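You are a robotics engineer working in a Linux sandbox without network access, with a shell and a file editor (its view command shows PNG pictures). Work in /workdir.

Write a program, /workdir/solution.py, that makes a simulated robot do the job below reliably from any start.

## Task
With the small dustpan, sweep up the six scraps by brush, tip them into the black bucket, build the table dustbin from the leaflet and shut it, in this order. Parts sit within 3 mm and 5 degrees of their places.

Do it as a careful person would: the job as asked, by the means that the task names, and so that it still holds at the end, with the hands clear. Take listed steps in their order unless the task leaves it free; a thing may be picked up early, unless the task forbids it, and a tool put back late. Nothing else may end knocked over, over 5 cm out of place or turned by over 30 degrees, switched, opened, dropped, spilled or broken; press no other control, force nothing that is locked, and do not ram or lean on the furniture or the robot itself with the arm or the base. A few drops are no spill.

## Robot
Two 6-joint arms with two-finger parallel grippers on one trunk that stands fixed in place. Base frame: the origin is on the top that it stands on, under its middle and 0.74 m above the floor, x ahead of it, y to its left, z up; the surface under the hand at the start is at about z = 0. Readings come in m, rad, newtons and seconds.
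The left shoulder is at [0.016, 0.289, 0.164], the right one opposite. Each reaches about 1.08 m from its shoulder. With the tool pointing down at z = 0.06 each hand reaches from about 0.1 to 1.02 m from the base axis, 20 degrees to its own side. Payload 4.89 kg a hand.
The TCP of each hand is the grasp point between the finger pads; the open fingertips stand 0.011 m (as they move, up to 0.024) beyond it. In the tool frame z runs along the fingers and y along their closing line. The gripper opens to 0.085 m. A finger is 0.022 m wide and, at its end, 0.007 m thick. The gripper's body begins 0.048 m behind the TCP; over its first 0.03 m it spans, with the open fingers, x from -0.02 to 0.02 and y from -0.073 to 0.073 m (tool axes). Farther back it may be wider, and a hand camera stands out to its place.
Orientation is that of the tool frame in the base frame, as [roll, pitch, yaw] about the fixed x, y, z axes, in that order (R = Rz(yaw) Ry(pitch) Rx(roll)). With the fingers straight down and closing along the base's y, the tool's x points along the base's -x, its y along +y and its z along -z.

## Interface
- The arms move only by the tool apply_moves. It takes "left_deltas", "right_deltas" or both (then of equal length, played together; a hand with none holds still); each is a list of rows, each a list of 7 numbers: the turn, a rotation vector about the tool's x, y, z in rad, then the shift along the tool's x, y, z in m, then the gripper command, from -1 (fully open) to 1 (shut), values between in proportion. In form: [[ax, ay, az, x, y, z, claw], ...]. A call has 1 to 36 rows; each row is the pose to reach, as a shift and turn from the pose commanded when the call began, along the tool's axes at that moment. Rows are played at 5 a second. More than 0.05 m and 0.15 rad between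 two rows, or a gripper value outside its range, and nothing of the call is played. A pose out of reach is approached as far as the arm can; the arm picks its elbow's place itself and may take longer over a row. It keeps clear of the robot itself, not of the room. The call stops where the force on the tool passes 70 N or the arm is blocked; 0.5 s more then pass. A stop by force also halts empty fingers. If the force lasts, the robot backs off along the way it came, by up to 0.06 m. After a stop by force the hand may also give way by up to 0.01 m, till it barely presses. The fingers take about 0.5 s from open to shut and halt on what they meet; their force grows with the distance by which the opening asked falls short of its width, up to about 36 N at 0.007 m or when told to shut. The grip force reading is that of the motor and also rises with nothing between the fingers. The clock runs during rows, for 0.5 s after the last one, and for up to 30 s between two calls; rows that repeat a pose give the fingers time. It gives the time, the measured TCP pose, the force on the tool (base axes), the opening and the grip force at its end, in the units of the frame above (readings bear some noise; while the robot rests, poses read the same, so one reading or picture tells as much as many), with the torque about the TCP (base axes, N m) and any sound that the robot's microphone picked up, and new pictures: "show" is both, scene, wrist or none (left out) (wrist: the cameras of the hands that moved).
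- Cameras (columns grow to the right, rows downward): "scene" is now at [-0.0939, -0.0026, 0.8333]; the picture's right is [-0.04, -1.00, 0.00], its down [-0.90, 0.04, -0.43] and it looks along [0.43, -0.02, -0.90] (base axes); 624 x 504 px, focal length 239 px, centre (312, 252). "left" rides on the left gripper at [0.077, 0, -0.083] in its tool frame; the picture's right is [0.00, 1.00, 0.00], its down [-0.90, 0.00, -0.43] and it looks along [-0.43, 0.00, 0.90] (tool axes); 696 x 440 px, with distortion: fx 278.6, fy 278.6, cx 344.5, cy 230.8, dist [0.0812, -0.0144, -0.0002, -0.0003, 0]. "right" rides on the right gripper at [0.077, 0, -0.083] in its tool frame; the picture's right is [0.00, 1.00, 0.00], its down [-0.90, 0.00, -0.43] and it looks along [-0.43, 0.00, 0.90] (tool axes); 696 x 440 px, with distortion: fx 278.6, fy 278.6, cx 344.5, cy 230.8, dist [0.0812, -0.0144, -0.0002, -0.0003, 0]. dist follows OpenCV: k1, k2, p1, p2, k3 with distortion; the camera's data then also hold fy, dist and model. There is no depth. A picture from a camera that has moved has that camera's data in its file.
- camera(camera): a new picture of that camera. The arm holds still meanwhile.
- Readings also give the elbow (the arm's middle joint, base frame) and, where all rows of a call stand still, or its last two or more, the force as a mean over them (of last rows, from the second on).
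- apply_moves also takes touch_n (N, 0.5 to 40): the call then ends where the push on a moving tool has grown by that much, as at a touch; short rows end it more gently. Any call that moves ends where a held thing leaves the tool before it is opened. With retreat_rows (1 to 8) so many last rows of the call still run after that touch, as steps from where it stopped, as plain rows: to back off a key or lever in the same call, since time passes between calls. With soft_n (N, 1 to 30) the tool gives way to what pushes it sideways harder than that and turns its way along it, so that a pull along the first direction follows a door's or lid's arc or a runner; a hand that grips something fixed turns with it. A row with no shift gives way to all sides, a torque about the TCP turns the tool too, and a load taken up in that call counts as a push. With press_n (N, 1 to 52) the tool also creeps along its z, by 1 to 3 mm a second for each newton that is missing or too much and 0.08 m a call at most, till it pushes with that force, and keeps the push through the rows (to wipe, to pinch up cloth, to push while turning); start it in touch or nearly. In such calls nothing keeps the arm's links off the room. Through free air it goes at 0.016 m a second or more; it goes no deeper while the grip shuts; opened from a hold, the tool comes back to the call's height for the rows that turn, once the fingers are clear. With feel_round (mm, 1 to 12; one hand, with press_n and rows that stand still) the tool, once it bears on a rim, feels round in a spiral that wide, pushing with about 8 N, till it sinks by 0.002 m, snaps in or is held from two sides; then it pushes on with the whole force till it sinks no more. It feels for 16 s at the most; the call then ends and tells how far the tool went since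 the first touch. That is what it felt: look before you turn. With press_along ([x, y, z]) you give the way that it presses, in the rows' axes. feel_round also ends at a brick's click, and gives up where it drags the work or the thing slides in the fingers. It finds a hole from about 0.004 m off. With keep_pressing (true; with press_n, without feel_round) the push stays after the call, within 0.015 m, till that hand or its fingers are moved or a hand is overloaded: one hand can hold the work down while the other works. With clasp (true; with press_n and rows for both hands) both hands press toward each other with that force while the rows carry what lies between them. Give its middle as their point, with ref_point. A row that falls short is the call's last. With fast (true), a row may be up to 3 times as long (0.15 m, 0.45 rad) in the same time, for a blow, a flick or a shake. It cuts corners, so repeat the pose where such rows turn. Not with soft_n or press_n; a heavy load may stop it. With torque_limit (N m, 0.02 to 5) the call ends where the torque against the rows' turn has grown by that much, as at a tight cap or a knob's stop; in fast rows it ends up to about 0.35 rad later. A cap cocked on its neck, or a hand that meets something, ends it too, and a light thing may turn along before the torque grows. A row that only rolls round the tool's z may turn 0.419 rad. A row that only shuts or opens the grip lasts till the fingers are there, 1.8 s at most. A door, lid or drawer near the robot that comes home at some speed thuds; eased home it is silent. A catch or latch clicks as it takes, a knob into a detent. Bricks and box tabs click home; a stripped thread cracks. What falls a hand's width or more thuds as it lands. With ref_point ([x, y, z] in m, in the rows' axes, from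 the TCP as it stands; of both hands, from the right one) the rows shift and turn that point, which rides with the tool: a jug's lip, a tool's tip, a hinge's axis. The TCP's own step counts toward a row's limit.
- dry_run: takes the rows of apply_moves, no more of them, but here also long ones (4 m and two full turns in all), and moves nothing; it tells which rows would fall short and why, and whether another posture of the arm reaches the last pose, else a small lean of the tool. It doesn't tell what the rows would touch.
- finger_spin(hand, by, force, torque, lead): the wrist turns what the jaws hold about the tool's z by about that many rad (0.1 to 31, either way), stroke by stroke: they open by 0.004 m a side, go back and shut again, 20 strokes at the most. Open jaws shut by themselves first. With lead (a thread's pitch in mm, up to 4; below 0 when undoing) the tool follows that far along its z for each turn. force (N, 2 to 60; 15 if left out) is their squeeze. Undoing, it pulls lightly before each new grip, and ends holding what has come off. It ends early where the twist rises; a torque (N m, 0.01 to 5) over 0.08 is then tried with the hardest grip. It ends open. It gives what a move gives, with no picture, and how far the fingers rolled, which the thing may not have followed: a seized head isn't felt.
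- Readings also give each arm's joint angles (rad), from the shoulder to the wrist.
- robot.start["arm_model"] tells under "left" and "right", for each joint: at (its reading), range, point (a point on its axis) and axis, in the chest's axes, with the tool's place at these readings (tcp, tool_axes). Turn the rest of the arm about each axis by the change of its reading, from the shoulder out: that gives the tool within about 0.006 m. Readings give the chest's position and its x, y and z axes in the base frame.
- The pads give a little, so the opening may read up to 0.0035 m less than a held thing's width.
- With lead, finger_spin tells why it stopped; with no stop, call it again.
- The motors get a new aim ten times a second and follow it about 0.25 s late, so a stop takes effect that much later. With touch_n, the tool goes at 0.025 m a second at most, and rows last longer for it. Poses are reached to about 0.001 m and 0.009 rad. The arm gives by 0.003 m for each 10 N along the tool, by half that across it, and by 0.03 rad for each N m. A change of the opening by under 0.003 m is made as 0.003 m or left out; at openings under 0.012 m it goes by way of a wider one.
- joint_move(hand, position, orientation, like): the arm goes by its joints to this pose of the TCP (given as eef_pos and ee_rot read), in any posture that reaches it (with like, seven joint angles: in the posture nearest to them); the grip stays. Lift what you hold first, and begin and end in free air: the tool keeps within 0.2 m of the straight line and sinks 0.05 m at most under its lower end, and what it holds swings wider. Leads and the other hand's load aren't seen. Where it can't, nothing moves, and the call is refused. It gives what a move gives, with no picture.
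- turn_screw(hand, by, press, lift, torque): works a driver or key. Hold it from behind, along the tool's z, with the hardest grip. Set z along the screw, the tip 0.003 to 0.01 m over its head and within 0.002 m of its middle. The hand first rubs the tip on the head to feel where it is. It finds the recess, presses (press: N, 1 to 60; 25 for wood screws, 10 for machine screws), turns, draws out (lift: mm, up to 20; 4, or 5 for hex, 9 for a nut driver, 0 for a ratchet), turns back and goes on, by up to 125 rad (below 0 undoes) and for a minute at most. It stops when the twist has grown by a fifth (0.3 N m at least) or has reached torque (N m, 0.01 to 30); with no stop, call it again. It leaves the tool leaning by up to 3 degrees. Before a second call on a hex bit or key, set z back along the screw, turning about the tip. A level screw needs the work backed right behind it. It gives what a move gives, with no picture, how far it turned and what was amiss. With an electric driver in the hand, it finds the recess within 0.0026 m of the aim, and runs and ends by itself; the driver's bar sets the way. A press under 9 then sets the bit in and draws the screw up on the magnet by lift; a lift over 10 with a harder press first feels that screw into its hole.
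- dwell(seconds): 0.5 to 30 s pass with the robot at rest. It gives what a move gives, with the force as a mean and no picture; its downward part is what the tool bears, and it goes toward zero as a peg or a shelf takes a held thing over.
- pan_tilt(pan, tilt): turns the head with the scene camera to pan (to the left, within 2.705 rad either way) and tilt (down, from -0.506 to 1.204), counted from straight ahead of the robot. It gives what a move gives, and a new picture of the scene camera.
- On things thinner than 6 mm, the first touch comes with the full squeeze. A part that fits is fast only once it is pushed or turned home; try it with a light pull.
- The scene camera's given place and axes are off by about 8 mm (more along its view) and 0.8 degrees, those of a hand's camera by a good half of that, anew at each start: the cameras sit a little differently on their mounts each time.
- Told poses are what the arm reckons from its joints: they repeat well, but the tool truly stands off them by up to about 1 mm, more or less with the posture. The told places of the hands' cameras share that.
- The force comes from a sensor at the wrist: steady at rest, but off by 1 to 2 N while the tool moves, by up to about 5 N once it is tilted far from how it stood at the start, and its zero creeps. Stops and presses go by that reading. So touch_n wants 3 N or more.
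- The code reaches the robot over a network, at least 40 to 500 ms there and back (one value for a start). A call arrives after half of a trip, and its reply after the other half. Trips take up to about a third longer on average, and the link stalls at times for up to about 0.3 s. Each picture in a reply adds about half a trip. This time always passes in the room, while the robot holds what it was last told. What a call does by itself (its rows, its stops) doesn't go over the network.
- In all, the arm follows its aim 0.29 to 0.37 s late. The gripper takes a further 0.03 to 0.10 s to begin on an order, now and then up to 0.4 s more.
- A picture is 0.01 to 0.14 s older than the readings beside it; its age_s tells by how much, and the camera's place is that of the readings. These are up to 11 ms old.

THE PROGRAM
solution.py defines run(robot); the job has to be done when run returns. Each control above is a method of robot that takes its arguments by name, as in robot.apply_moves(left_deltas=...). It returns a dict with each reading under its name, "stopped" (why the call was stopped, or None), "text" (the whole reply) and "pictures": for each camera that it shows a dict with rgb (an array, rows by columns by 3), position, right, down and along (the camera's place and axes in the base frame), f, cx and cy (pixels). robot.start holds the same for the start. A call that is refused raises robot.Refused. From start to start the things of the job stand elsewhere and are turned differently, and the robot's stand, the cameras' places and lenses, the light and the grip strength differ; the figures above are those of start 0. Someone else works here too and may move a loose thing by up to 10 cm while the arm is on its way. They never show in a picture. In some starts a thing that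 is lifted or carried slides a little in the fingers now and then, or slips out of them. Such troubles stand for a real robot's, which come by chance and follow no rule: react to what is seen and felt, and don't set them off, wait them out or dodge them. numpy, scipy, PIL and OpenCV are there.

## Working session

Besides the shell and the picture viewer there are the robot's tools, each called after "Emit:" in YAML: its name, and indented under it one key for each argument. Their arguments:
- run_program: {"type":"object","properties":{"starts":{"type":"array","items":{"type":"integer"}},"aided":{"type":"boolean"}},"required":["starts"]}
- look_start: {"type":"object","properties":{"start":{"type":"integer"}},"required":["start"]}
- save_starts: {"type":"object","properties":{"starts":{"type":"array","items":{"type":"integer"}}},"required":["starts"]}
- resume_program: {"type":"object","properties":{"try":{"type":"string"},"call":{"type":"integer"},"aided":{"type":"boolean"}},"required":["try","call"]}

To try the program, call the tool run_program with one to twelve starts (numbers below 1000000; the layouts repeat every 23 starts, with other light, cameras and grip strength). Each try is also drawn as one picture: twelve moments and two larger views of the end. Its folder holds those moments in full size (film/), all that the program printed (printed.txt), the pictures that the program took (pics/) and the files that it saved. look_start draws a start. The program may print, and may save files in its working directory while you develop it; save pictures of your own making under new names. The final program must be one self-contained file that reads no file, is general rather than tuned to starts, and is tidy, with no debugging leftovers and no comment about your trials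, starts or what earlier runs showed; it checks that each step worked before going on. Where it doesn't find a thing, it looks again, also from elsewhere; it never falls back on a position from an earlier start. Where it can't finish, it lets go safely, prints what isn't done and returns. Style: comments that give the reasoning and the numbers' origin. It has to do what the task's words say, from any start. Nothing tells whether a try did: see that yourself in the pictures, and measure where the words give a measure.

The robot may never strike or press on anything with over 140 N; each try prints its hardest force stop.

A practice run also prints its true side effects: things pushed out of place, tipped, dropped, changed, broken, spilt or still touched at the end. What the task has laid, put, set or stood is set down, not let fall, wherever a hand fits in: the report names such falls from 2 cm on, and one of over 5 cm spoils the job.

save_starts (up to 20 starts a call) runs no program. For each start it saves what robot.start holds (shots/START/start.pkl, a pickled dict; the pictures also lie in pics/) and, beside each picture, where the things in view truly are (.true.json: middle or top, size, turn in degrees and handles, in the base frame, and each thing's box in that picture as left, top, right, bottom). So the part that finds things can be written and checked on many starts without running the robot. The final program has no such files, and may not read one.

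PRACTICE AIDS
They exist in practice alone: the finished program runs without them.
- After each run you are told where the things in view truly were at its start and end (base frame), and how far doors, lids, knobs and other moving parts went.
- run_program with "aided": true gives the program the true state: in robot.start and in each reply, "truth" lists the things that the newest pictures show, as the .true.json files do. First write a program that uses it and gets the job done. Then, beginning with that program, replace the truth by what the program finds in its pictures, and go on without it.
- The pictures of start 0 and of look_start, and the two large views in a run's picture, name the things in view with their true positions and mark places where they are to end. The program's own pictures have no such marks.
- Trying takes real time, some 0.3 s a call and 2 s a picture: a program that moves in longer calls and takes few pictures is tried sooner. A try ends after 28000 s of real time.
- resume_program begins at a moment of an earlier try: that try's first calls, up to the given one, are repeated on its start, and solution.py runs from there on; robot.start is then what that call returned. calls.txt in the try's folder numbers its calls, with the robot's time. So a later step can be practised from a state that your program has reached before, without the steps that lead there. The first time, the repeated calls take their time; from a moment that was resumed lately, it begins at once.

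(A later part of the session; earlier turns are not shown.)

```bash
cd /workdir && cat src/52_calibration.py src/54_search.py src/56_grasps.py
```

```text
def features(view):
    """SIFT points as rays in the camera's frame, and their descriptors."""
    grey = cv2.resize(cv2.cvtColor(view.rgb, cv2.COLOR_RGB2GRAY), None, fx=2, fy=2, interpolation=cv2.INTER_CUBIC)
    free = cv2.resize(view.free, grey.shape[::-1])
    spots, marks = cv2.SIFT_create(3000, contrastThreshold=0.01, enable_precise_upscale=True).detectAndCompute(grey, free)
    rays = view.rays((np.array([spot.pt for spot in spots]) + 0.5) / 2 - 0.5)
    return rays, np.sqrt(marks / marks.sum(1, keepdims=True))


def mount_error(views):
    """How a hand camera sits off its told place: the small motion that makes the rays to the
    same spot meet, over all pairs of its pictures."""
    found = [features(view) for view in views]
    pairs, rays = [], []
    for i, j in itertools.combinations(range(len(views)), 2):
        likeness = found[i][1] @ found[j][1].T
        order, rows = np.argsort(-likeness, 1), np.arange(len(likeness))
        # Lowe's ratio test (0.8, here squared), and each must be the other's best match.
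        sure = (1 - likeness[rows, order[:, 0]] < 0.64 * (1 - likeness[rows, order[:, 1]]))
        sure &= likeness.argmax(0)[order[:, 0]] == rows
        pairs += [(i, j)] * sure.sum()
        rays.append(np.stack([found[i][0][sure], found[j][0][order[sure, 0]]], 1))
    cameras, rays = np.array([view.camera for view in views])[np.array(pairs)], np.concatenate(rays)

    def meet(six):
        """By how many pixels each pair of rays misses, and how far along the first one."""
        moved = cameras @ nudge(six)
        a, b = np.einsum("nkij,nkj->kni", moved[..., :3, :3], rays)
        base, normal = moved[:, 1, :3, 3] - moved[:, 0, :3, 3], np.cross(a, b)
        miss = 280 * dot(base, normal) / np.hypot(norm(np.cross(base, a)), norm(np.cross(base, b)))
        depth = dot(np.cross(base, b), normal) / (dot(normal, normal) + 1e-12)
        return miss, depth, moved[:, 0, 2, 3] + depth * a[:, 2]

    error = np.zeros(6)
    miss, depth, height = meet(error)
    likely = (np.abs(miss) < 10) & (depth > 0.08) & (depth < 1) & (height > -0.02) & (height < 0.28)
    doubt = np.repeat([0.005, 0.008], 3)      # as the task states it for the hands' cameras
    for scale in (3, 1, 0.5, 0.3):
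        error = optimize.least_squares(lambda six: np.concatenate([meet(six)[0][likely], 0.1 * six / doubt]), error,
                                       loss="cauchy", f_scale=scale, x_scale=MM).x
    return nudge(error)


# ---------------------------------------------------------------------------------------
# Searching. Pictures from several places are laid over each other in a level plane: what
# really lies at that height coincides, and all else blurs.
# ---------------------------------------------------------------------------------------

class Chart:
    """A part of the table (middle, size and cell in m) as these views show it."""

    def __init__(self, views, middle, size, cell):
        counts = [fft.next_fast_len(math.ceil(length / cell)) for length in np.broadcast_to(size, 2)]
        axes = [centre + (np.arange(count) - count // 2) * cell for centre, count in zip(middle, counts)]
        self.views, self.cell = views, cell
        self.grid = np.stack(np.meshgrid(*axes, [0.0], indexing="ij"), -1)[:, :, 0].astype("f4")
        self.spectra = {}

    def layers(self, height, bare=False):
        """For each view: the view, its tones in the plane at this height, and where they count."""
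        for view in self.views:
            pixels = view.pixels(self.grid + height * UP)
            valid = view.inside(pixels) & (sample(view.bare if bare else view.free, pixels, cv2.INTER_NEAREST) > 0)
            if valid.any():
                yield view, sample(view.tones, pixels), valid

    def spectrum(self, height):
        """The Fourier transform of the edges at this height. An edge is a complex number with
        twice its angle, so that its two sides add up while clutter cancels."""
        if height not in self.spectra:
            total, count = np.zeros(self.grid.shape[:2], "c8"), 1.0
            for _, tones, valid in self.layers(height):
                gx, gy = (cv2.Sobel(tones, -1, *order, scale=1 / 8) for order in ((0, 1), (1, 0)))
                xx, xy, yy = dot(gx, gx), dot(gx, gy), dot(gy, gy)
                total += valid * (yy - xx - 2j * xy) / (xx + yy + (1.3 * FAINT_EDGE) ** 2)
                count = count + valid
            self.spectra[height] = fft.fft2(ndimage.gaussian_filter(total / count, 0.7).astype("c8"))
        return self.spectra[height]

    def places(self, shape, rest, yaws, count):
        """The likeliest places, as (score, pose), of a shape that lies in this rest."""
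        thing = Thing("", shape, rest)
        points, tangents = apply(rest, shape.points), shape.tangents @ rest[:3, :3].T
        eyes = [(x * shape.radius, y * shape.radius, 0.45) for x, y in ((-1.5, 0), (1.5, 0), (0, -1.5), (0, 1.5))]
        weight = sum(1.0 - hidden(points, np.array(eye), [thing]) for eye in eyes)
        weight *= (np.abs(tangents[:, 2]) < 0.3) & (np.abs(shape.normals @ rest[2, :3]) < 0.08)
        level = np.rint(points[:, 2] / (2 * self.cell)).astype(int)
        levels = sorted(set(level), key=lambda k: -weight[level == k].sum())[:3]
        weight /= weight[np.isin(level, levels)].sum()
        best, best_yaw = np.full(self.grid.shape[:2], -1.0, "f4"), np.zeros(self.grid.shape[:2])
        for yaw in yaws:
            cells = np.rint(apply(turn(z=yaw), points)[:, :2] / self.cell).astype(int) % best.shape
            edge = weight * np.exp(2j * (np.arctan2(tangents[:, 1], tangents[:, 0]) + yaw))
            product = 0
            for k in levels:
                stamp = np.zeros(best.shape, "c8")
                np.add.at(stamp, tuple(cells[level == k].T), edge[level == k])
                height = round(np.average(points[level == k, 2], weights=weight[level == k] + 1e-9), 3)
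                product = product + self.spectrum(height) * fft.fft2(stamp).conj()
            score = fft.ifft2(product).real
            best_yaw[score > best] = yaw
            best = np.maximum(best, score)
        return [(best[cell], flat(*self.grid[cell][:2], best_yaw[cell]) @ rest)
                for cell in peaks(best, min(shape.radius / 2, 0.03) / self.cell)[:count]]

    def spots(self, tint, count):
        """Where patches of this tint lie, the clearest first. Glare pales a colour but keeps
        its hue, so only the direction away from grey is judged."""
        total, seen = np.zeros(self.grid.shape[:2], "f4"), 1.0
        hue = (np.array(tint) - GREY) / norm(np.array(tint) - GREY)
        for view, tones, valid in self.layers(0.02, bare=True):
            colour = tones[..., 1:] - view.table_tint - GREY
            along, off = colour @ hue, colour @ [hue[1], -hue[0]]
            total += valid * np.clip(along / norm(np.array(tint) - GREY) * 4 - 2, 0, 1) * (np.abs(off) < 0.2 * along)
            seen = seen + valid
        score = ndimage.gaussian_filter(total / seen, 0.006 / self.cell)
        return [self.grid[cell] for cell in peaks(score, 0.02 / self.cell)[:count] if score[cell] > 0.08]

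    def oddness(self, things, height, where):
        """How much each cell differs in tint or grain from the surface round it (0 to 1; shade
        changes neither). Only cells in "where" count."""
        points, scores = self.grid[::2, ::2].reshape(-1, 3), [np.full(where.shape, np.nan)]

        def mean(values, weight, sigma):
            weight = weight.astype("f4")[..., None]
            total = cv2.GaussianBlur(np.dstack([values * weight, weight]), (0, 0), sigma / self.cell)
            return total[..., :-1] / (total[..., -1:] + 1e-6)

        for view, tones, valid in self.layers(height, bare=True):
            shown = (valid & where)[::2, ::2].ravel()
            shown[shown] = ~hidden(points[shown] + (height - 0.002) * UP, view.camera[:3, 3], things)
            shown = cv2.erode(shown.reshape(where[::2, ::2].shape).astype("u1"), np.ones((3, 3)))
            valid = cv2.resize(shown, where.shape[::-1], interpolation=cv2.INTER_NEAREST) > 0
            plain = valid
            for _ in range(3):
                stain = norm(mean(tones[..., 1:] - mean(tones[..., 1:], plain, 0.018), valid, 0.002))
                plain = valid * np.where(stain < 0.04, 1, 0.01)
            grain = np.abs(mean(tones[..., :1] - mean(tones[..., :1], valid, 0.004), valid, 0.001))[..., 0]
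            score = mean(np.minimum(stain / 0.12 + grain / 0.3, 1)[..., None], valid, 0.002)[..., 0]
            scores.append(np.where(valid, score, np.nan))
        count = np.isfinite(scores).sum(0)
        median = np.take_along_axis(np.sort(scores, 0), np.maximum(count - 1, 0)[None] // 2, 0)[0]
        return np.nan_to_num(median)

    def footprints(self, things, spare):
        """The cells that lie under these things, or less than "spare" from that."""
        covered = np.zeros(self.grid.shape[:2], "u1")
        for thing in things:
            for outline in thing.shape.footprints:
                cells = (apply(thing.pose, outline) - self.grid[0, 0])[:, 1::-1] / self.cell
                cv2.fillConvexPoly(covered, cv2.convexHull(np.rint(cells).astype("i4")), 1)
        return ndimage.distance_transform_edt(covered == 0) * self.cell <= spare if covered.any() else covered > 0

    def litter(self, table, things, least):
        """Where scraps lie on the table, the clearest first, down to the least clearness given."""
        where = (np.abs(apply(inverse(table.pose), self.grid)[..., :2]) < (0.38, 0.63)).all(-1) & (self.grid[..., 0] > 0.01)
        where &= ~self.footprints([thing for thing in things if thing.lowest() < 0.02], 0.003)
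        where &= from_feet(self.grid) > 0.02      # the shade round them
        # A scrap is some 18 mm across: this blur leaves it at about 0.8, and a stray edge at 0.3.
        score = ndimage.gaussian_filter(self.oddness(things, 0.006, where), 0.004 / self.cell)
        return [self.grid[cell].astype(float) for cell in peaks(score, 0.008 / self.cell) if score[cell] > least]


GREY = np.array([-0.07, -0.2])      # the tint of a grey thing, counted from that of the table


def peaks(score, spacing):
    """The cells that are highest within this many cells, the highest first."""
    cells = np.argwhere((score == ndimage.maximum_filter(score, 2 * int(spacing) + 1)) & (score > 0))
    return sorted(map(tuple, cells), key=lambda cell: -score[cell])


def resting(shape, attitude):
    """The pose in which a shape lies on the table in this attitude, with its middle over the origin."""
    lowest = apply(attitude, shape.skin)[:, 2].min() if tilt_of(attitude) > 0 else 0
    return shift(*-apply(attitude, shape.middle)[:2], -lowest) @ attitude


def clip_attitudes(shape):
    """A clip can lie on either side, or on any long face of the hull round its profile."""
    corners = cv2.convexHull(np.concatenate([shape.skin, shape.points])[:, ::2].astype("f4") / MM)[:, 0]
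    corners = cv2.approxPolyDP(corners, 1.0, True)[:, 0]
    faces = [b - a for a, b in zip(corners, np.roll(corners, -1, 0)) if norm(b - a) > 9]
    return [turn(y=math.atan2(z, x)) for x, z in faces] + [turn(x=side * math.pi / 2) for side in (-1, 1)]


class Kind:
    """How to find a kind of thing: its attitudes on the table, the turn about its z after which
    it looks the same, and for the small ones the tint, counted from that of the table."""

    def __init__(self, shape, period, attitudes=(np.eye(4),), tint=None):
        self.shape, self.period, self.tint = shape, period * DEG, tint
        self.rests = [resting(shape, attitude) for attitude in attitudes]


# In the order in which they are looked for: the plainest first, which then claim their places.
KINDS = {"shell": Kind(SHELL, 180), "bucket": Kind(BUCKET, 180), "hoop": Kind(HOOP, 180), "plinth": Kind(PLINTH, 180),
         "collar": Kind(COLLAR, 360), "pan": Kind(PAN, 360), "brush": Kind(BRUSH, 180),
         "roll": Kind(ROLL, 180, tint=(-0.45, -0.11)), "pod": Kind(POD, 5, tint=(0.09, 0.64)),
         "comb": Kind(COMB, 360, clip_attitudes(COMB), (0.43, 0.72)),
         "hook": Kind(HOOK, 360, clip_attitudes(HOOK), (-0.53, -0.77)),
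         "label": Kind(LABEL, 360, clip_attitudes(LABEL), (0.8, 0.4))}


def best_views(views, point, count=6):
    """The nearest views that show a point."""
    showing = [view for view in views if view.inside(view.pixels(point), 15)
               and view.free[tuple(view.pixels(point).astype(int)[::-1])]]
    return sorted(showing, key=lambda view: norm(view.camera[:3, 3] - point))[:count]


def locate(thing, chart, others):
    """Puts a thing where it suits the chart's views best. Returns the share of its edges met there."""
    # The half-built bin is known by the last of its large parts.
    mark = [part for part in thing.group() if part is thing or part.name in ("shell", "collar")][-1]
    kind, seat, candidates, before = KINDS[mark.name], inverse(thing.pose) @ mark.pose, [], thing.pose.copy()

    def vacant(point):
        return all(norm(other.middle()[:2] - point[:2]) > min(0.4 * other.shape.radius, 0.035) for other in others)

    if kind.tint:
        for spot in [spot for spot in chart.spots(kind.tint, 8) if vacant(spot)][:1]:
            views = best_views(chart.views, spot + 0.01 * UP, 4)
            for rest, yaw in itertools.product(kind.rests, np.arange(0, kind.period - 1e-6, 30 * DEG)):
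                thing.put(flat(*spot[:2], yaw) @ rest)
                share, _ = fit(thing, views, others, (0.005, 0.005, 0, 0, 0, 0.18), rounds=1)
                candidates.append((share, thing.pose.copy()))
    else:
        # A shape that is nearly the same after half a turn is tried both ways.
        for yaws in np.arange(0, kind.period - 1e-6, 5 * DEG).reshape(-1, 36):
            places = chart.places(kind.shape, kind.rests[0] @ seat, yaws, 10)
            candidates += [(score, pose @ inverse(seat)) for score, pose in places if vacant(apply(pose, kind.shape.middle))][:4]
    fits = []
    for _, pose in sorted(candidates, key=lambda place: -place[0])[:12]:
        thing.put(pose)
        share, _ = fit(thing, best_views(chart.views, thing.middle()), others, (0.004, 0.004, 0, 0, 0, 0.1))
        fits.append((share, thing.pose.copy()))
    if not fits:
        return 0.0
    share, pose = max(fits, key=lambda entry: entry[0])
    if kind.period == math.pi:
        pose = min((pose @ turn(z=flip) for flip in FLIPS), key=lambda flipped: apart(flipped, before)[1])
    # It may lean on something; that is believed only if it suits the pictures clearly better.
    thing.put(pose)
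    leaning, _ = fit(thing, best_views(chart.views, thing.middle()), others, (0.004, 0.004, 0.003, 0.06, 0.06, 0.05), rounds=4)
    if leaning < share + 0.08 or tilt_of(thing.pose @ inverse(pose)) < 3 * DEG:
        thing.put(pose)
        leaning = share
    return leaning


def same_place(name, a, b, distance, angle):
    """Whether two poses of a kind of thing are alike, its symmetry allowed for."""
    middle, period, between = KINDS[name].shape.middle, KINDS[name].period, inverse(a) @ b
    return (norm(apply(a, middle) - apply(b, middle)) < distance
            and max(tilt_of(between), abs(wrap(yaw_of(between), period))) < angle)


# ---------------------------------------------------------------------------------------
# Grasps.
# ---------------------------------------------------------------------------------------

# The tool's pose in the thing's frame, the width between the pads, the opening with which the
# hand comes, and a cost: 0 for a grasp as good as can be, about 1 for a poor one.
Grasp = collections.namedtuple("Grasp", "pose width opening cost")
LEANS = np.array([0, -15, 15, -30, 30, -45, 45]) * DEG


def pinches(place, heading, width, depths, leans=LEANS, cost=0.0, slant=0.0):
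    """Grasps from above at a place (mm), closing along the y of a frame turned by the heading.
    The fingertips go beyond the place by one of the depths (mm, the best first), and the hand
    leans about its closing line. Slant is the lean of the pinched wall itself."""
    frame = shift(*np.array(place) * MM) @ turn(z=heading) @ turn(x=slant) @ DOWN
    return [Grasp(frame @ turn(y=lean) @ turn(z=flip) @ shift(z=depth * MM - tip_reach(width * MM)), width * MM,
                  (width + 2 * play) * MM, cost + 0.15 * rank + 0.3 * (play < 5))
            for rank, depth in enumerate(depths) for lean in leans for flip in (0, math.pi) for play in (6, 3.5)]


def wall_pinches(wide, deep, top, width, depths, offsets=(0,), **more):
    """Pinches of each wall of a tube, whose walls' middles lie wide and deep apart. The thing's
    weight twists a pinch that is off the middle of a wall."""
    return [grasp for quarter in range(4) for offset in offsets
            for grasp in pinches(apply(turn(z=quarter * math.pi / 2), (offset, (deep, wide)[quarter % 2] / 2, top)),
                                 quarter * math.pi / 2, width, depths, cost=abs(offset) / 150 + 0.1 * (quarter % 2), **more)]


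def all_round(middle, width, frame=np.eye(4), cost=0.0, depths=(7, 2, -3), offsets=(0, -4, 4)):
    """Pinches across the y of a frame, from every side: for small things, which may lie anyhow."""
    return [grasp._replace(pose=shift(*np.array(middle) * MM) @ frame @ turn(y=angle) @ grasp.pose)
            for angle in np.arange(0, 360, 15) * DEG for offset in offsets
            for grasp in pinches((offset, 0, 0), 0, width, depths, leans=(0,), cost=cost + abs(offset) / 30)]


def fitting(grasps, *things):
    """The grasps in which the hand, open or shut, presses into the things with nothing but its pads' faces."""
    poses = np.array([grasp.pose for grasp in grasps])
    fine = np.ones(len(grasps), bool)
    for gaps, spare in (([grasp.opening for grasp in grasps], 1.5 * MM), ([grasp.width for grasp in grasps], -0.8 * MM)):
        for back in (0, 0.012, 0.03) if spare > 0 else (0,):
            room = distance_to(things, carried(poses @ shift(z=-back), hand_balls(gaps)), 0.05) - HAND[:, 5]
            fine &= room.min(1) > spare
    return list(itertools.compress(grasps, fine))


@functools.cache
def grasps_of(name):
    """The widths are those that the fingers read on the parts."""
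    across_x, across_z = turn(z=math.pi / 2), turn(x=math.pi / 2)
    thing = Thing(name, KINDS[name].shape, np.eye(4))
    if name == "collar":      # by a wall and the ledge above it, beside the tenons
        return fitting(wall_pinches(123, 103, 30, 15, (20, 15), (0, -24, 24, -30, 30)), thing, open_lid())
    if name in TENONS:
        # On the bin a finger has no room behind the label, whose plate is wider than its body.
        by_plate = all_round((7, 0, 12), 42, depths=(7, 3), offsets=(0,)) if name == "label" else []
        thickness = 16.6 if name == "label" else 14
        return fitting(by_plate + all_round((0, 0, 11), 30) + all_round((thickness / 2 - 7, 0, 11), thickness, across_x, 0.4)
                       + all_round((0, 0, 11), 22, across_z, 0.2), thing)
    return fitting({
        # Between its pockets the plinth has a block, which is over its middle.
        "plinth": lambda: pinches((0, 0, 20.5), math.pi / 2, 49, (6.5, 4.5), LEANS[:5]),
        # In its pocket a roll stands out by little more than half, so it is best held by its ends.
        "roll": lambda: (all_round((0, 0, 12.5), 60, depths=(1, -2), offsets=(0,))
                         + all_round((0, 0, 12.5), 25, across_x, 0.5, depths=(5,), offsets=(0,))),
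        "pod": lambda: [grasp for heading in np.arange(0, 180, 20) * DEG
                        for grasp in all_round((0, 0, 14), 28, turn(z=heading), depths=(2,), offsets=(0,))],
        # The shell's pinch takes in its flange; in the shell the bucket stands out by only 10 mm.
        "shell": lambda: wall_pinches(130.5, 110.5, 138, 6.5, (25,)),
        "bucket": lambda: wall_pinches(115, 95, 114, 3, (18, 8, 6), slant=-math.atan2(5, 114)),
        # The hoop droops out of a pinch that takes in less than two thirds of its height.
        "hoop": lambda: wall_pinches(124.3, 104.3, 12, 4.2, (8,), (0, -20, 20), leans=LEANS[:5]),
        # Where the pan's handle is out of reach, a wall will do; the fingers stay above the scraps.
        "pan": lambda: ([grasp for y in (120, 135) for grasp in pinches((0, y, 32), math.pi / 2, 17.5, (12,), cost=(y - 120) / 100)]
                        + [grasp for x in (-53.5, 53.5) for grasp in pinches((x, 76, 35), math.pi / 2, 3, (13,), cost=1.5)]),
        "brush": lambda: pinches((0, 0, 42), 0, 33.5, (10, 6)),
    }[name](), thing)


def open_lid():
    return Thing("lid", LID, HINGE @ turn(x=-LID_OPEN))
```

```bash
cd /workdir && cat src/60_mover.py src/62_watcher.py
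```

```text
# ---------------------------------------------------------------------------------------
# Finding the way.
# ---------------------------------------------------------------------------------------

# Room that is kept free. A hand at work moves slowly and has just looked; under way it lags
# and cuts corners. The robot itself refuses to bring a hand within 35 mm of its own links.
WORK, TRANSIT, ARM_ROOM, OWN_ROOM, ARMS_APART = 0.0012, 0.012, 0.008, 0.038, 0.035
WAITING = {"right": shift(0.42, -0.40, 0.38) @ DOWN, "left": shift(0.45, 0.27, 0.38) @ DOWN}
MARKS = np.array([(0, 0, 0), (0.077, 0, -0.083), (0, 0, -HAND_LENGTH)])      # the TCP, the camera and the wrist


def lean_of(poses):
    """How far a tool leans from straight down."""
    return np.arccos(np.clip(-poses[..., 2, 2], -1, 1))


class Mover(Rig):
    """Moves the arms clear of the things, of the robot and of each other."""

    def __init__(self, robot):
        super().__init__(robot)
        self.things = []
        self.barred = {hand: np.zeros((0, *MARKS.shape)) for hand in HANDS}      # the marks of poses that the robot refused

    def others(self, *things):
        """All things but these and their riders."""
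        group = [member for thing in things if thing for member in thing.group()]
        return [thing for thing in self.things if thing not in group]

    def load_points(self, hand):
        return apply(inverse(self.pose(hand)), self.load[hand].points()) if self.load[hand] else NO_LOAD

    def balls(self, hand, poses=None):
        """The figure of an arm with its present opening and load; by default, as it stands."""
        return figure(hand, self.pose(hand)[None] if poses is None else poses, self.gap(hand), self.load_points(hand))

    def slack(self, hand, poses, gaps, things, spare, load=NO_LOAD, other_arm=None):
        """By how much each tool pose (rows) keeps more than the room due, for each ball of the
        robot and each other limit (columns). The other arm counts by the balls given, or else
        by its fixed column."""
        balls = figure(hand, poses, gaps, load)
        arm, hands, loads = balls[:, ARM_BALLS], balls[:, HAND_BALLS], balls[:, LOAD_BALLS]
        if other_arm is None:
            other_arm = self.balls(OTHER[hand])[0, COLUMN]

        def room(some, within):
            return np.minimum(distance_to(things, some[..., :3], within), some[..., 2]) - some[..., 3]

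        # The balls round the gripper's body and links are rougher than those of the pads, and a load may sag.
        rough = np.minimum(HAND[:, 5] - HAND[:, 5].min(), 0.003)
        return np.column_stack([
            room(arm, 0.085) - ARM_ROOM, room(hands, 0.06) - spare - rough, room(loads, 0.03) - 1.7 * spare,
            0.1 * joints(hand, poses)[1],
            ball_gaps(hands, balls[:, LOWER_ARM]) - OWN_ROOM, ball_gaps(hands, balls[:, FOREARM_BALLS]) - 0.015,
            ball_gaps(balls[:, WRIST_BALLS], balls[:, LOWER_ARM]) - 0.02, ball_gaps(loads, balls[:, :WRIST_BALLS.start]) - 0.015,
            ball_gaps(balls[:, ARM_BALLS.start:], MAST) - 0.018, ball_gaps(balls[:, FOREARM_BALLS.stop:LOAD_BALLS.start], TRUNK),
            norm(carried(poses, MARKS)[:, None] - self.barred[hand]).max(2).min(1, initial=1.0) - 0.05,
            ball_gaps(balls[:, ARM_BALLS.start:], other_arm) - ARMS_APART])

    def route(self, hand, start, goal, gap, things, load=NO_LOAD, other_arm=None):
        """Legs that lead from start to goal, or None. The hand rises no higher than it must, so
        that a thing which slips out does not fall far."""
        def check(poses):
            return self.slack(hand, poses, gap, things, TRANSIT, load, other_arm)

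        ends = np.stack([start, goal])
        tight = check(ends)
        if self.slack(hand, ends[1:], gap, things, 0, load, other_arm).min() < -0.002:
            return None

        def free(poses):
            # Where an end is in a tight spot, the room is won back as the hand gets away from it.
            away = [0.1 * norm(poses[:, :2, 3] - end[:2, 3]) + 0.01 * norm(rotvec(inverse(end) @ poses)) for end in ends]
            due = np.minimum(np.minimum(tight[0] + away[0][:, None], tight[1] + away[1][:, None]), 0) - 0.0007
            return (check(poses) >= due).all()

        def swung(a, b):
            for winding in (0, 1, -1):
                poses = swing(hand, a, b, winding)
                if joints(hand, poses)[1].min() > min(joints(hand, ends)[1].min(), 0) - 0.02 and free(poses[::4]) and free(poses):
                    return poses
            return None

        if apart(start, goal)[0] < 0.05 and apart(start, goal)[1] < 0.3 and free(line(start, goal, 0.008)):
            return [line(start, goal)]
        tops = [[start], [goal]]
        for height in np.arange(min(start[2, 3], goal[2, 3]), 0.48, 0.03):
            for top in tops:
                if top[-1][2, 3] < height < top[-1][2, 3] + 0.031 and free(line(top[-1], raised(top[-1], height), 0.01)):
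                    top.append(raised(top[-1], height))
            a, b = tops[0][-1], tops[1][-1]
            if height < max(a[2, 3], b[2, 3]) + 1e-6 and (across := swung(a, b)) is not None:
                return [line(start, a), across, line(b, goal)]
        return self.detour(hand, tops, check, swung)

    def detour(self, hand, tops, check, swung):
        """Legs by way of a third pose, drawn at random; tops are the poses above the start and
        the goal that can be reached straight up."""
        start, goal = tops[0][0], tops[1][0]
        vias = np.array([shift(*RANDOM.uniform((0.1, -0.65, 0.2), (0.65, 0.65, 0.5)) - end[:3, 3]) @ end for end in (start, goal) * 150])
        vias[:, :3, :3] = Rotation.from_rotvec(RANDOM.uniform(-2, 2, (len(vias), 1)) * UP).as_matrix() @ vias[:, :3, :3]
        vias = vias[joints(hand, vias)[1] > 0.1]
        vias = vias[check(vias).min(1) > 0]
        for via in vias[np.argsort(norm(vias[:, :3, 3] - start[:3, 3]) + norm(vias[:, :3, 3] - goal[:3, 3]))][:25]:
            a, b = ([pose for pose in top if pose[2, 3] <= via[2, 3] or pose is top[0]][-1] for top in tops)
            if (there := swung(a, via)) is not None and (back := swung(via, b)) is not None:
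                return [line(start, a), there, back, line(b, goal)]
        return None

    def parkings(self, hand, busy):
        """Poses, the nearest first, in which this arm is clear of the things and of these balls."""
        here, side = self.pose(hand), MIRROR[hand]
        poses = [raised(here, height) for height in (0.25, 0.35)]
        for bearing, reach, height in itertools.product(np.arange(-140, 70, 20) * DEG, (0.3, 0.42, 0.55), (0.25, 0.38, 0.5)):
            place = (SHOULDER * (1, 1, 0) + (reach * math.cos(bearing), reach * math.sin(bearing), height)) * side
            if self.load[hand]:
                poses += [shift(*place) @ turn(z=yaw) @ shift(*-here[:3, 3]) @ here for yaw in (-1, 0, 1)]
            else:
                poses.append(shift(*place) @ turn(z=bearing * side[1]) @ DOWN)
        poses = np.array(poses)
        poses = poses[joints(hand, poses)[1] > 0]
        poses = poses[self.slack(hand, poses, self.gap(hand), self.others(self.load[hand]), TRANSIT, self.load_points(hand),
                                 self.balls(OTHER[hand])[0]).min(1) > 0]
        gaps = np.array([ball_gaps(balls, busy) for balls in self.balls(hand, poses)[:, ARM_BALLS.start:]])
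        # An arm that waits on its own side is least likely to be in the way again.
        cost = 0.5 * norm(poses[:, :3, 3] - here[:3, 3]) + norm(poses[:, :3, 3] - WAITING[hand][:3, 3]) - 3 * np.minimum(gaps, 0.15)
        return [poses[i] for i in np.argsort(cost) if gaps[i] > ARMS_APART]

    def in_the_way(self, hand, busy):
        return ball_gaps(self.balls(hand)[0, ARM_BALLS.start:], busy) < ARMS_APART

    def my_route(self, hand, goal, other_arm=None):
        return self.route(hand, self.pose(hand), goal, self.gap(hand), self.others(self.load[hand]), self.load_points(hand), other_arm)

    def run_legs(self, hand, legs, then=()):
        """Runs the legs and returns True, unless the robot would refuse one of their poses or of
        those that come then. Such a pose is barred from later plans."""
        if sum(map(len, [*legs, then])) > 1 and (pose := self.refused(hand, np.array([*np.concatenate(legs), *then]))) is not None:
            self.barred[hand] = np.concatenate([self.barred[hand], carried(pose[None], MARKS)])
            return False
        for leg in legs:
            if max(apart(self.pose(hand), leg[-1])) > 0.002 or len(leg) > 1:
                self.follow(hand, leg, 0.6 if self.load[hand] else 1.0)
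        return True

    def make_way(self, hand, busy):
        """Legs that take this arm out of the space of these balls: each way that there is."""
        if not self.in_the_way(hand, busy):
            yield [self.pose(hand)[None]]
        for pose in self.parkings(hand, busy)[:5]:
            if legs := self.my_route(hand, pose, self.balls(OTHER[hand])[0]):
                yield legs

    def plan(self, hand, goal, work):
        """Legs on which the other arm makes way, and legs for this hand to its goal; or None.
        Best is if the other arm is clear of the shortest route, and not only of the work."""
        other = OTHER[hand]
        if legs := self.my_route(hand, goal):
            for aside in self.make_way(other, np.concatenate([work, thinned(self.balls(hand, np.concatenate(legs)))])):
                return aside, legs
            for aside in itertools.islice(self.make_way(other, work), 3):
                if legs := self.my_route(hand, goal, self.balls(other, aside[-1][-1:])[0]):
                    return aside, legs
        return None

    def travel(self, hand, goal, then=(), sight=np.zeros((0, 4), "f4"), other_stays=False):
        """Takes a hand to a pose. The other arm first makes way, also for the poses that this
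        hand takes then and for the balls round a line of sight, unless it is to stay."""
        for _ in range(4):
            if other_stays:
                plan = [], self.my_route(hand, goal, self.balls(OTHER[hand])[0])
            else:
                work = np.concatenate([thinned(self.balls(hand, np.array([goal, *then]))), sight])
                plan = self.plan(hand, goal, work)
                if not plan and self.my_route(hand, goal):
                    # The arms may hem each other in, so that this one has to withdraw to its own side first.
                    middle = np.array([(x, 0.1 * MIRROR[hand][1], z, 0.2) for x in (0.1, 0.3, 0.5) for z in (0, 0.25, 0.5)], "f4")
                    self.run_legs(hand, next(self.make_way(hand, middle), []))
                    plan = self.plan(hand, goal, work)
            if not plan or not plan[1]:
                break
            if self.run_legs(OTHER[hand], plan[0]) and self.run_legs(hand, plan[1], then):
                return
        raise NoWay(f"the {hand} hand finds no way to {goal[:3, 3].round(2)}")


def thinned(balls):
    """One list of the balls of several figures, with one ball left of all that nearly coincide."""
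    balls = balls[:, ARM_BALLS.start:].reshape(-1, 4)
    balls = balls[np.argsort(-balls[:, 3], kind="stable")]
    return balls[np.unique(np.rint(balls[:, :3] / 0.02), axis=0, return_index=True)[1]] + np.float32((0, 0, 0, 0.008))


# ---------------------------------------------------------------------------------------
# Looking.
# ---------------------------------------------------------------------------------------

# The first pictures: the camera's place, its heading and its lean from straight down (degrees).
# The hands stay above the 0.27 m of the leaflet, and the arms' low shoulders swing little.
SURVEY = {"right": [(0.30, -0.36, 0.42, 0, 10), (0.36, -0.10, 0.40, 0, 45), (0.36, -0.20, 0.42, 80, 20),
                    (0.42, -0.08, 0.42, 160, 15), (0.30, 0.05, 0.40, -80, 20), (0.22, -0.12, 0.36, 0, 5)],
          "left": [(0.32, 0.24, 0.42, 0, 10), (0.36, 0.10, 0.40, 0, 45), (0.36, 0.20, 0.42, -80, 20),
                   (0.42, 0.12, 0.42, -160, 15), (0.32, 0.14, 0.42, 80, 25), (0.22, 0.08, 0.40, 0, 5)]}
WHOLE_TABLE = ((0.3, 0), (1.1, 1.8), 0.003)
# Shares of a thing's edges met in a picture: a right pose has 0.4 to 0.9, a wrong one up to
# 0.35 after a search, and about 0.1 where the thing is gone.
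SURE, FOUND, THERE, GONE = 0.45, 0.38, 0.28, 0.14
ON_TABLE = (0.004, 0.004, 0, 0, 0, 0.07)      # the doubt about a thing that was seen from afar
ON_BIN = (0.002, 0.002, 0.001, 0, 0, 0.02)    # and about the bin: the arms differ by that much


def camera_pose(picture):
    pose = shift(*picture["position"])
    pose[:3, :3] = Rotation.from_matrix(np.column_stack([picture[axis] for axis in ("right", "down", "along")])).as_matrix()
    return pose


class Watcher(Mover):
    """Finds the things with the hands' cameras, and notices when one is no longer in its place."""

    def __init__(self, robot):
        super().__init__(robot)
        self.mount = {hand: inverse(self.pose(hand)) @ camera_pose(robot.start["pictures"][hand]) for hand in HANDS}
        self.mount_error = {hand: np.eye(4) for hand in HANDS}
        self.table = None
        self.missing = []      # things that have to be looked for before they are touched
        self.inspected = []    # clips of which it is known which way up they lie

    def lose(self, thing):
        if thing not in self.missing:
            self.missing.append(thing)
        if thing in self.inspected:
            self.inspected.remove(thing)

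    def named(self, name):
        return next(thing for thing in self.things if thing.name == name)

    def in_sight(self, *without):
        """The things that may hide others."""
        return self.others(self.table, *without)

    def camera_at(self, hand, x, y, z, heading, lean):
        """The tool pose that puts its camera at a place, leaning from straight down toward the heading."""
        return flat(x, y, heading, z) @ turn(y=-lean) @ DOWN @ turn(z=math.pi / 2) @ inverse(self.mount[hand])

    def look(self, hand):
        picture = self.robot.camera(camera=hand)["pictures"][hand]
        told = camera_pose(picture)
        fingers = Thing("fingers", gripper_shape(self.gap(hand)), told @ inverse(self.mount[hand]))
        body = np.concatenate([MAST, self.balls(hand)[0, :WRIST_BALLS.start], self.balls(OTHER[hand])[0, :LOAD_BALLS.start]])
        view = View(picture, told @ self.mount_error[hand], fingers, body)
        if not self.load[hand]:
            self.review(view)
        return view

    def review(self, view):
        """Notes the loose things, or the bin, that a picture should show well and does not."""
        for thing in self.others(*self.load.values(), *self.missing):
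            if (thing.loose or thing.name == "plinth") and norm(thing.middle() - view.camera[:3, 3]) < 0.4:
                pose = thing.pose.copy()
                share, count = fit(thing, [view], self.in_sight(), ON_TABLE, rounds=1)
                thing.put(pose)
                if share < GONE and count > 0.2 * max(len(part.shape.points) for part in thing.group()):
                    self.lose(thing)

    def follow_up(self, thing, views, doubt, frame=None, least=THERE):
        """Corrects a thing's pose by new pictures. Returns whether they show it near where it was."""
        pose = thing.pose.copy()
        if fit(thing, views, self.in_sight(), doubt, frame)[0] >= least:
            return True
        thing.put(pose)
        return False

    def look_at(self, point, distance, count=2, leans=(20, 35, 50)):
        """Pictures of a point, taken by the empty hands from sides as different as can be."""
        options = []
        for hand in HANDS:
            if not self.load[hand]:
                sides = list(itertools.product(np.arange(0, 360, 20) * DEG, np.array(leans) * DEG, distance + np.array([0, 0.07, 0.15])))
                rays = np.array([(math.cos(h) * math.sin(t), math.sin(h) * math.sin(t), -math.cos(t)) for h, t, _ in sides])
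                eyes = point - np.array(sides)[:, 2:] * rays
                poses = np.array([self.camera_at(hand, *eye, *side[:2]) for eye, side in zip(eyes, sides)])
                for i in np.flatnonzero(self.slack(hand, poses, FULL_GAP, self.others(*self.load.values()), TRANSIT).min(1) > 0):
                    sight = np.array([(*(point + part * (eyes[i] - point)), 0.01) for part in np.linspace(0.3, 1, 6)], "f4")
                    own = np.concatenate([MAST, figure(hand, poses[i:i + 1], FULL_GAP)[0, :WRIST_BALLS.start]])
                    blocked = hidden(sight[:1, :3] * 0.5 + point * 0.5, eyes[i], self.in_sight(*self.load.values()))[0]
                    cost = 4 * sides[i][2] + 0.8 * norm(eyes[i] - SHOULDER * MIRROR[hand]) + 2 * blocked
                    if not shaded(point[None], eyes[i], own + (0, 0, 0, 0.02))[0]:
                        options.append((cost, hand, poses[i], rays[i], sight))
        views, taken, last = [], [], None
        for _ in range(count + 8):
            if len(views) == count or not options:
                break
            costs = [cost + 0.15 * apart(pose, self.pose(hand))[1] + 0.3 * (last == OTHER[hand])
                     - 1.5 * min([norm(ray - other) for other in taken], default=0) for cost, hand, pose, ray, _ in options]
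            _, hand, pose, ray, sight = options.pop(int(np.argmin(costs)))
            try:
                self.travel(hand, pose, sight=sight)
            except NoWay:
                options = [option for option in options if option[1] != hand or apart(option[2], pose)[0] > 0.1]
                continue
            taken.append(ray)
            self.grip(hand, FULL_GAP)
            views.append(self.look(hand))
            last = hand
        return views

    def scan(self):
        """Pictures that cover the whole table."""
        spots = apply(self.table.pose, [(x, y, 0) for y in (-0.48, -0.2, 0.1, 0.42) for x in (-0.15, 0.15)])
        return [view for spot in spots for view in self.look_at(spot, 0.38, 1, (10, 25, 40))]

    def survey(self):
        """Calibrates the cameras and finds all things. Until then, the back of the table counts as taken."""
        self.things = [Thing("unseen", Shape([Prism(400, 1600, 0, 270, x=760)]), np.eye(4))]
        for hand in HANDS:
            self.glide(hand, raised(self.pose(hand), 0.34), 1.0)
        for hand in HANDS:
            self.travel(hand, WAITING[hand], other_stays=True)
        views = []
        for hand, places in SURVEY.items():
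            own = []
            for x, y, z, heading, lean in places:
                self.travel(hand, self.camera_at(hand, x, y, z, heading * DEG, lean * DEG), other_stays=True)
                own.append(self.look(hand))
            self.travel(hand, WAITING[hand], other_stays=True)
            self.mount_error[hand] = mount_error(own)
            for view in own:
                view.camera = view.camera @ self.mount_error[hand]
            views += own
        self.take_stock(Chart(views, *WHOLE_TABLE))
        return views

    def take_stock(self, chart):
        self.table = Thing("table", TABLE, chart.places(TABLE, np.eye(4), np.arange(-6, 6.1, 0.5) * DEG, 1)[0][1])
        leaflet = Thing("leaflet", LEAFLET, chart.places(LEAFLET, np.eye(4), np.arange(-15, 16) * DEG, 1)[0][1])
        self.things = [self.table, leaflet]
        for name, kind in KINDS.items():
            for _ in range(2 if name == "roll" else 1):
                thing = Thing(name, kind.shape, shift(z=-1))
                if name == "collar":
                    thing.riders.append(open_lid())
                    thing.riders[0].move(thing.pose)
                if locate(thing, chart, self.in_sight()) < SURE:
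                    self.missing.append(thing)
                self.things += thing.group()

    def find(self, thing):
        """Looks for a thing round its last known place and, failing that, all over the table."""
        for wide in (False, True, True):
            if wide:
                locate(thing, Chart(self.scan(), *WHOLE_TABLE), self.in_sight(thing))
            spot, pose = thing.middle() * (1, 1, 0), thing.pose.copy()
            views = self.look_at(spot + 0.02 * UP, 0.3, 3, (15, 30, 45))
            if views and locate(thing, Chart(views, spot[:2], 0.45, 0.003), self.in_sight(thing)) >= FOUND:
                self.missing = [other for other in self.missing if other is not thing]
                return
            thing.put(pose)
        raise Trouble(f"the {thing.name} is nowhere to be seen")

    def inspect(self, thing):
        """Which way up a clip lies shows only from near by and from several sides."""
        views = self.look_at(thing.middle(), 0.17, 3, (35, 50))
        pose = thing.pose.copy()
        if not views or locate(thing, Chart(views, thing.middle()[:2], 0.16, 0.002), self.in_sight(thing)) < FOUND:
            thing.put(pose)
            self.lose(thing)
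            raise Trouble(f"the {thing.name} is not where it was")
        self.inspected.append(thing)

    def catch_up(self):
        """Finds again whatever has gone from its place."""
        for thing in list(self.missing):
            self.find(thing)
```

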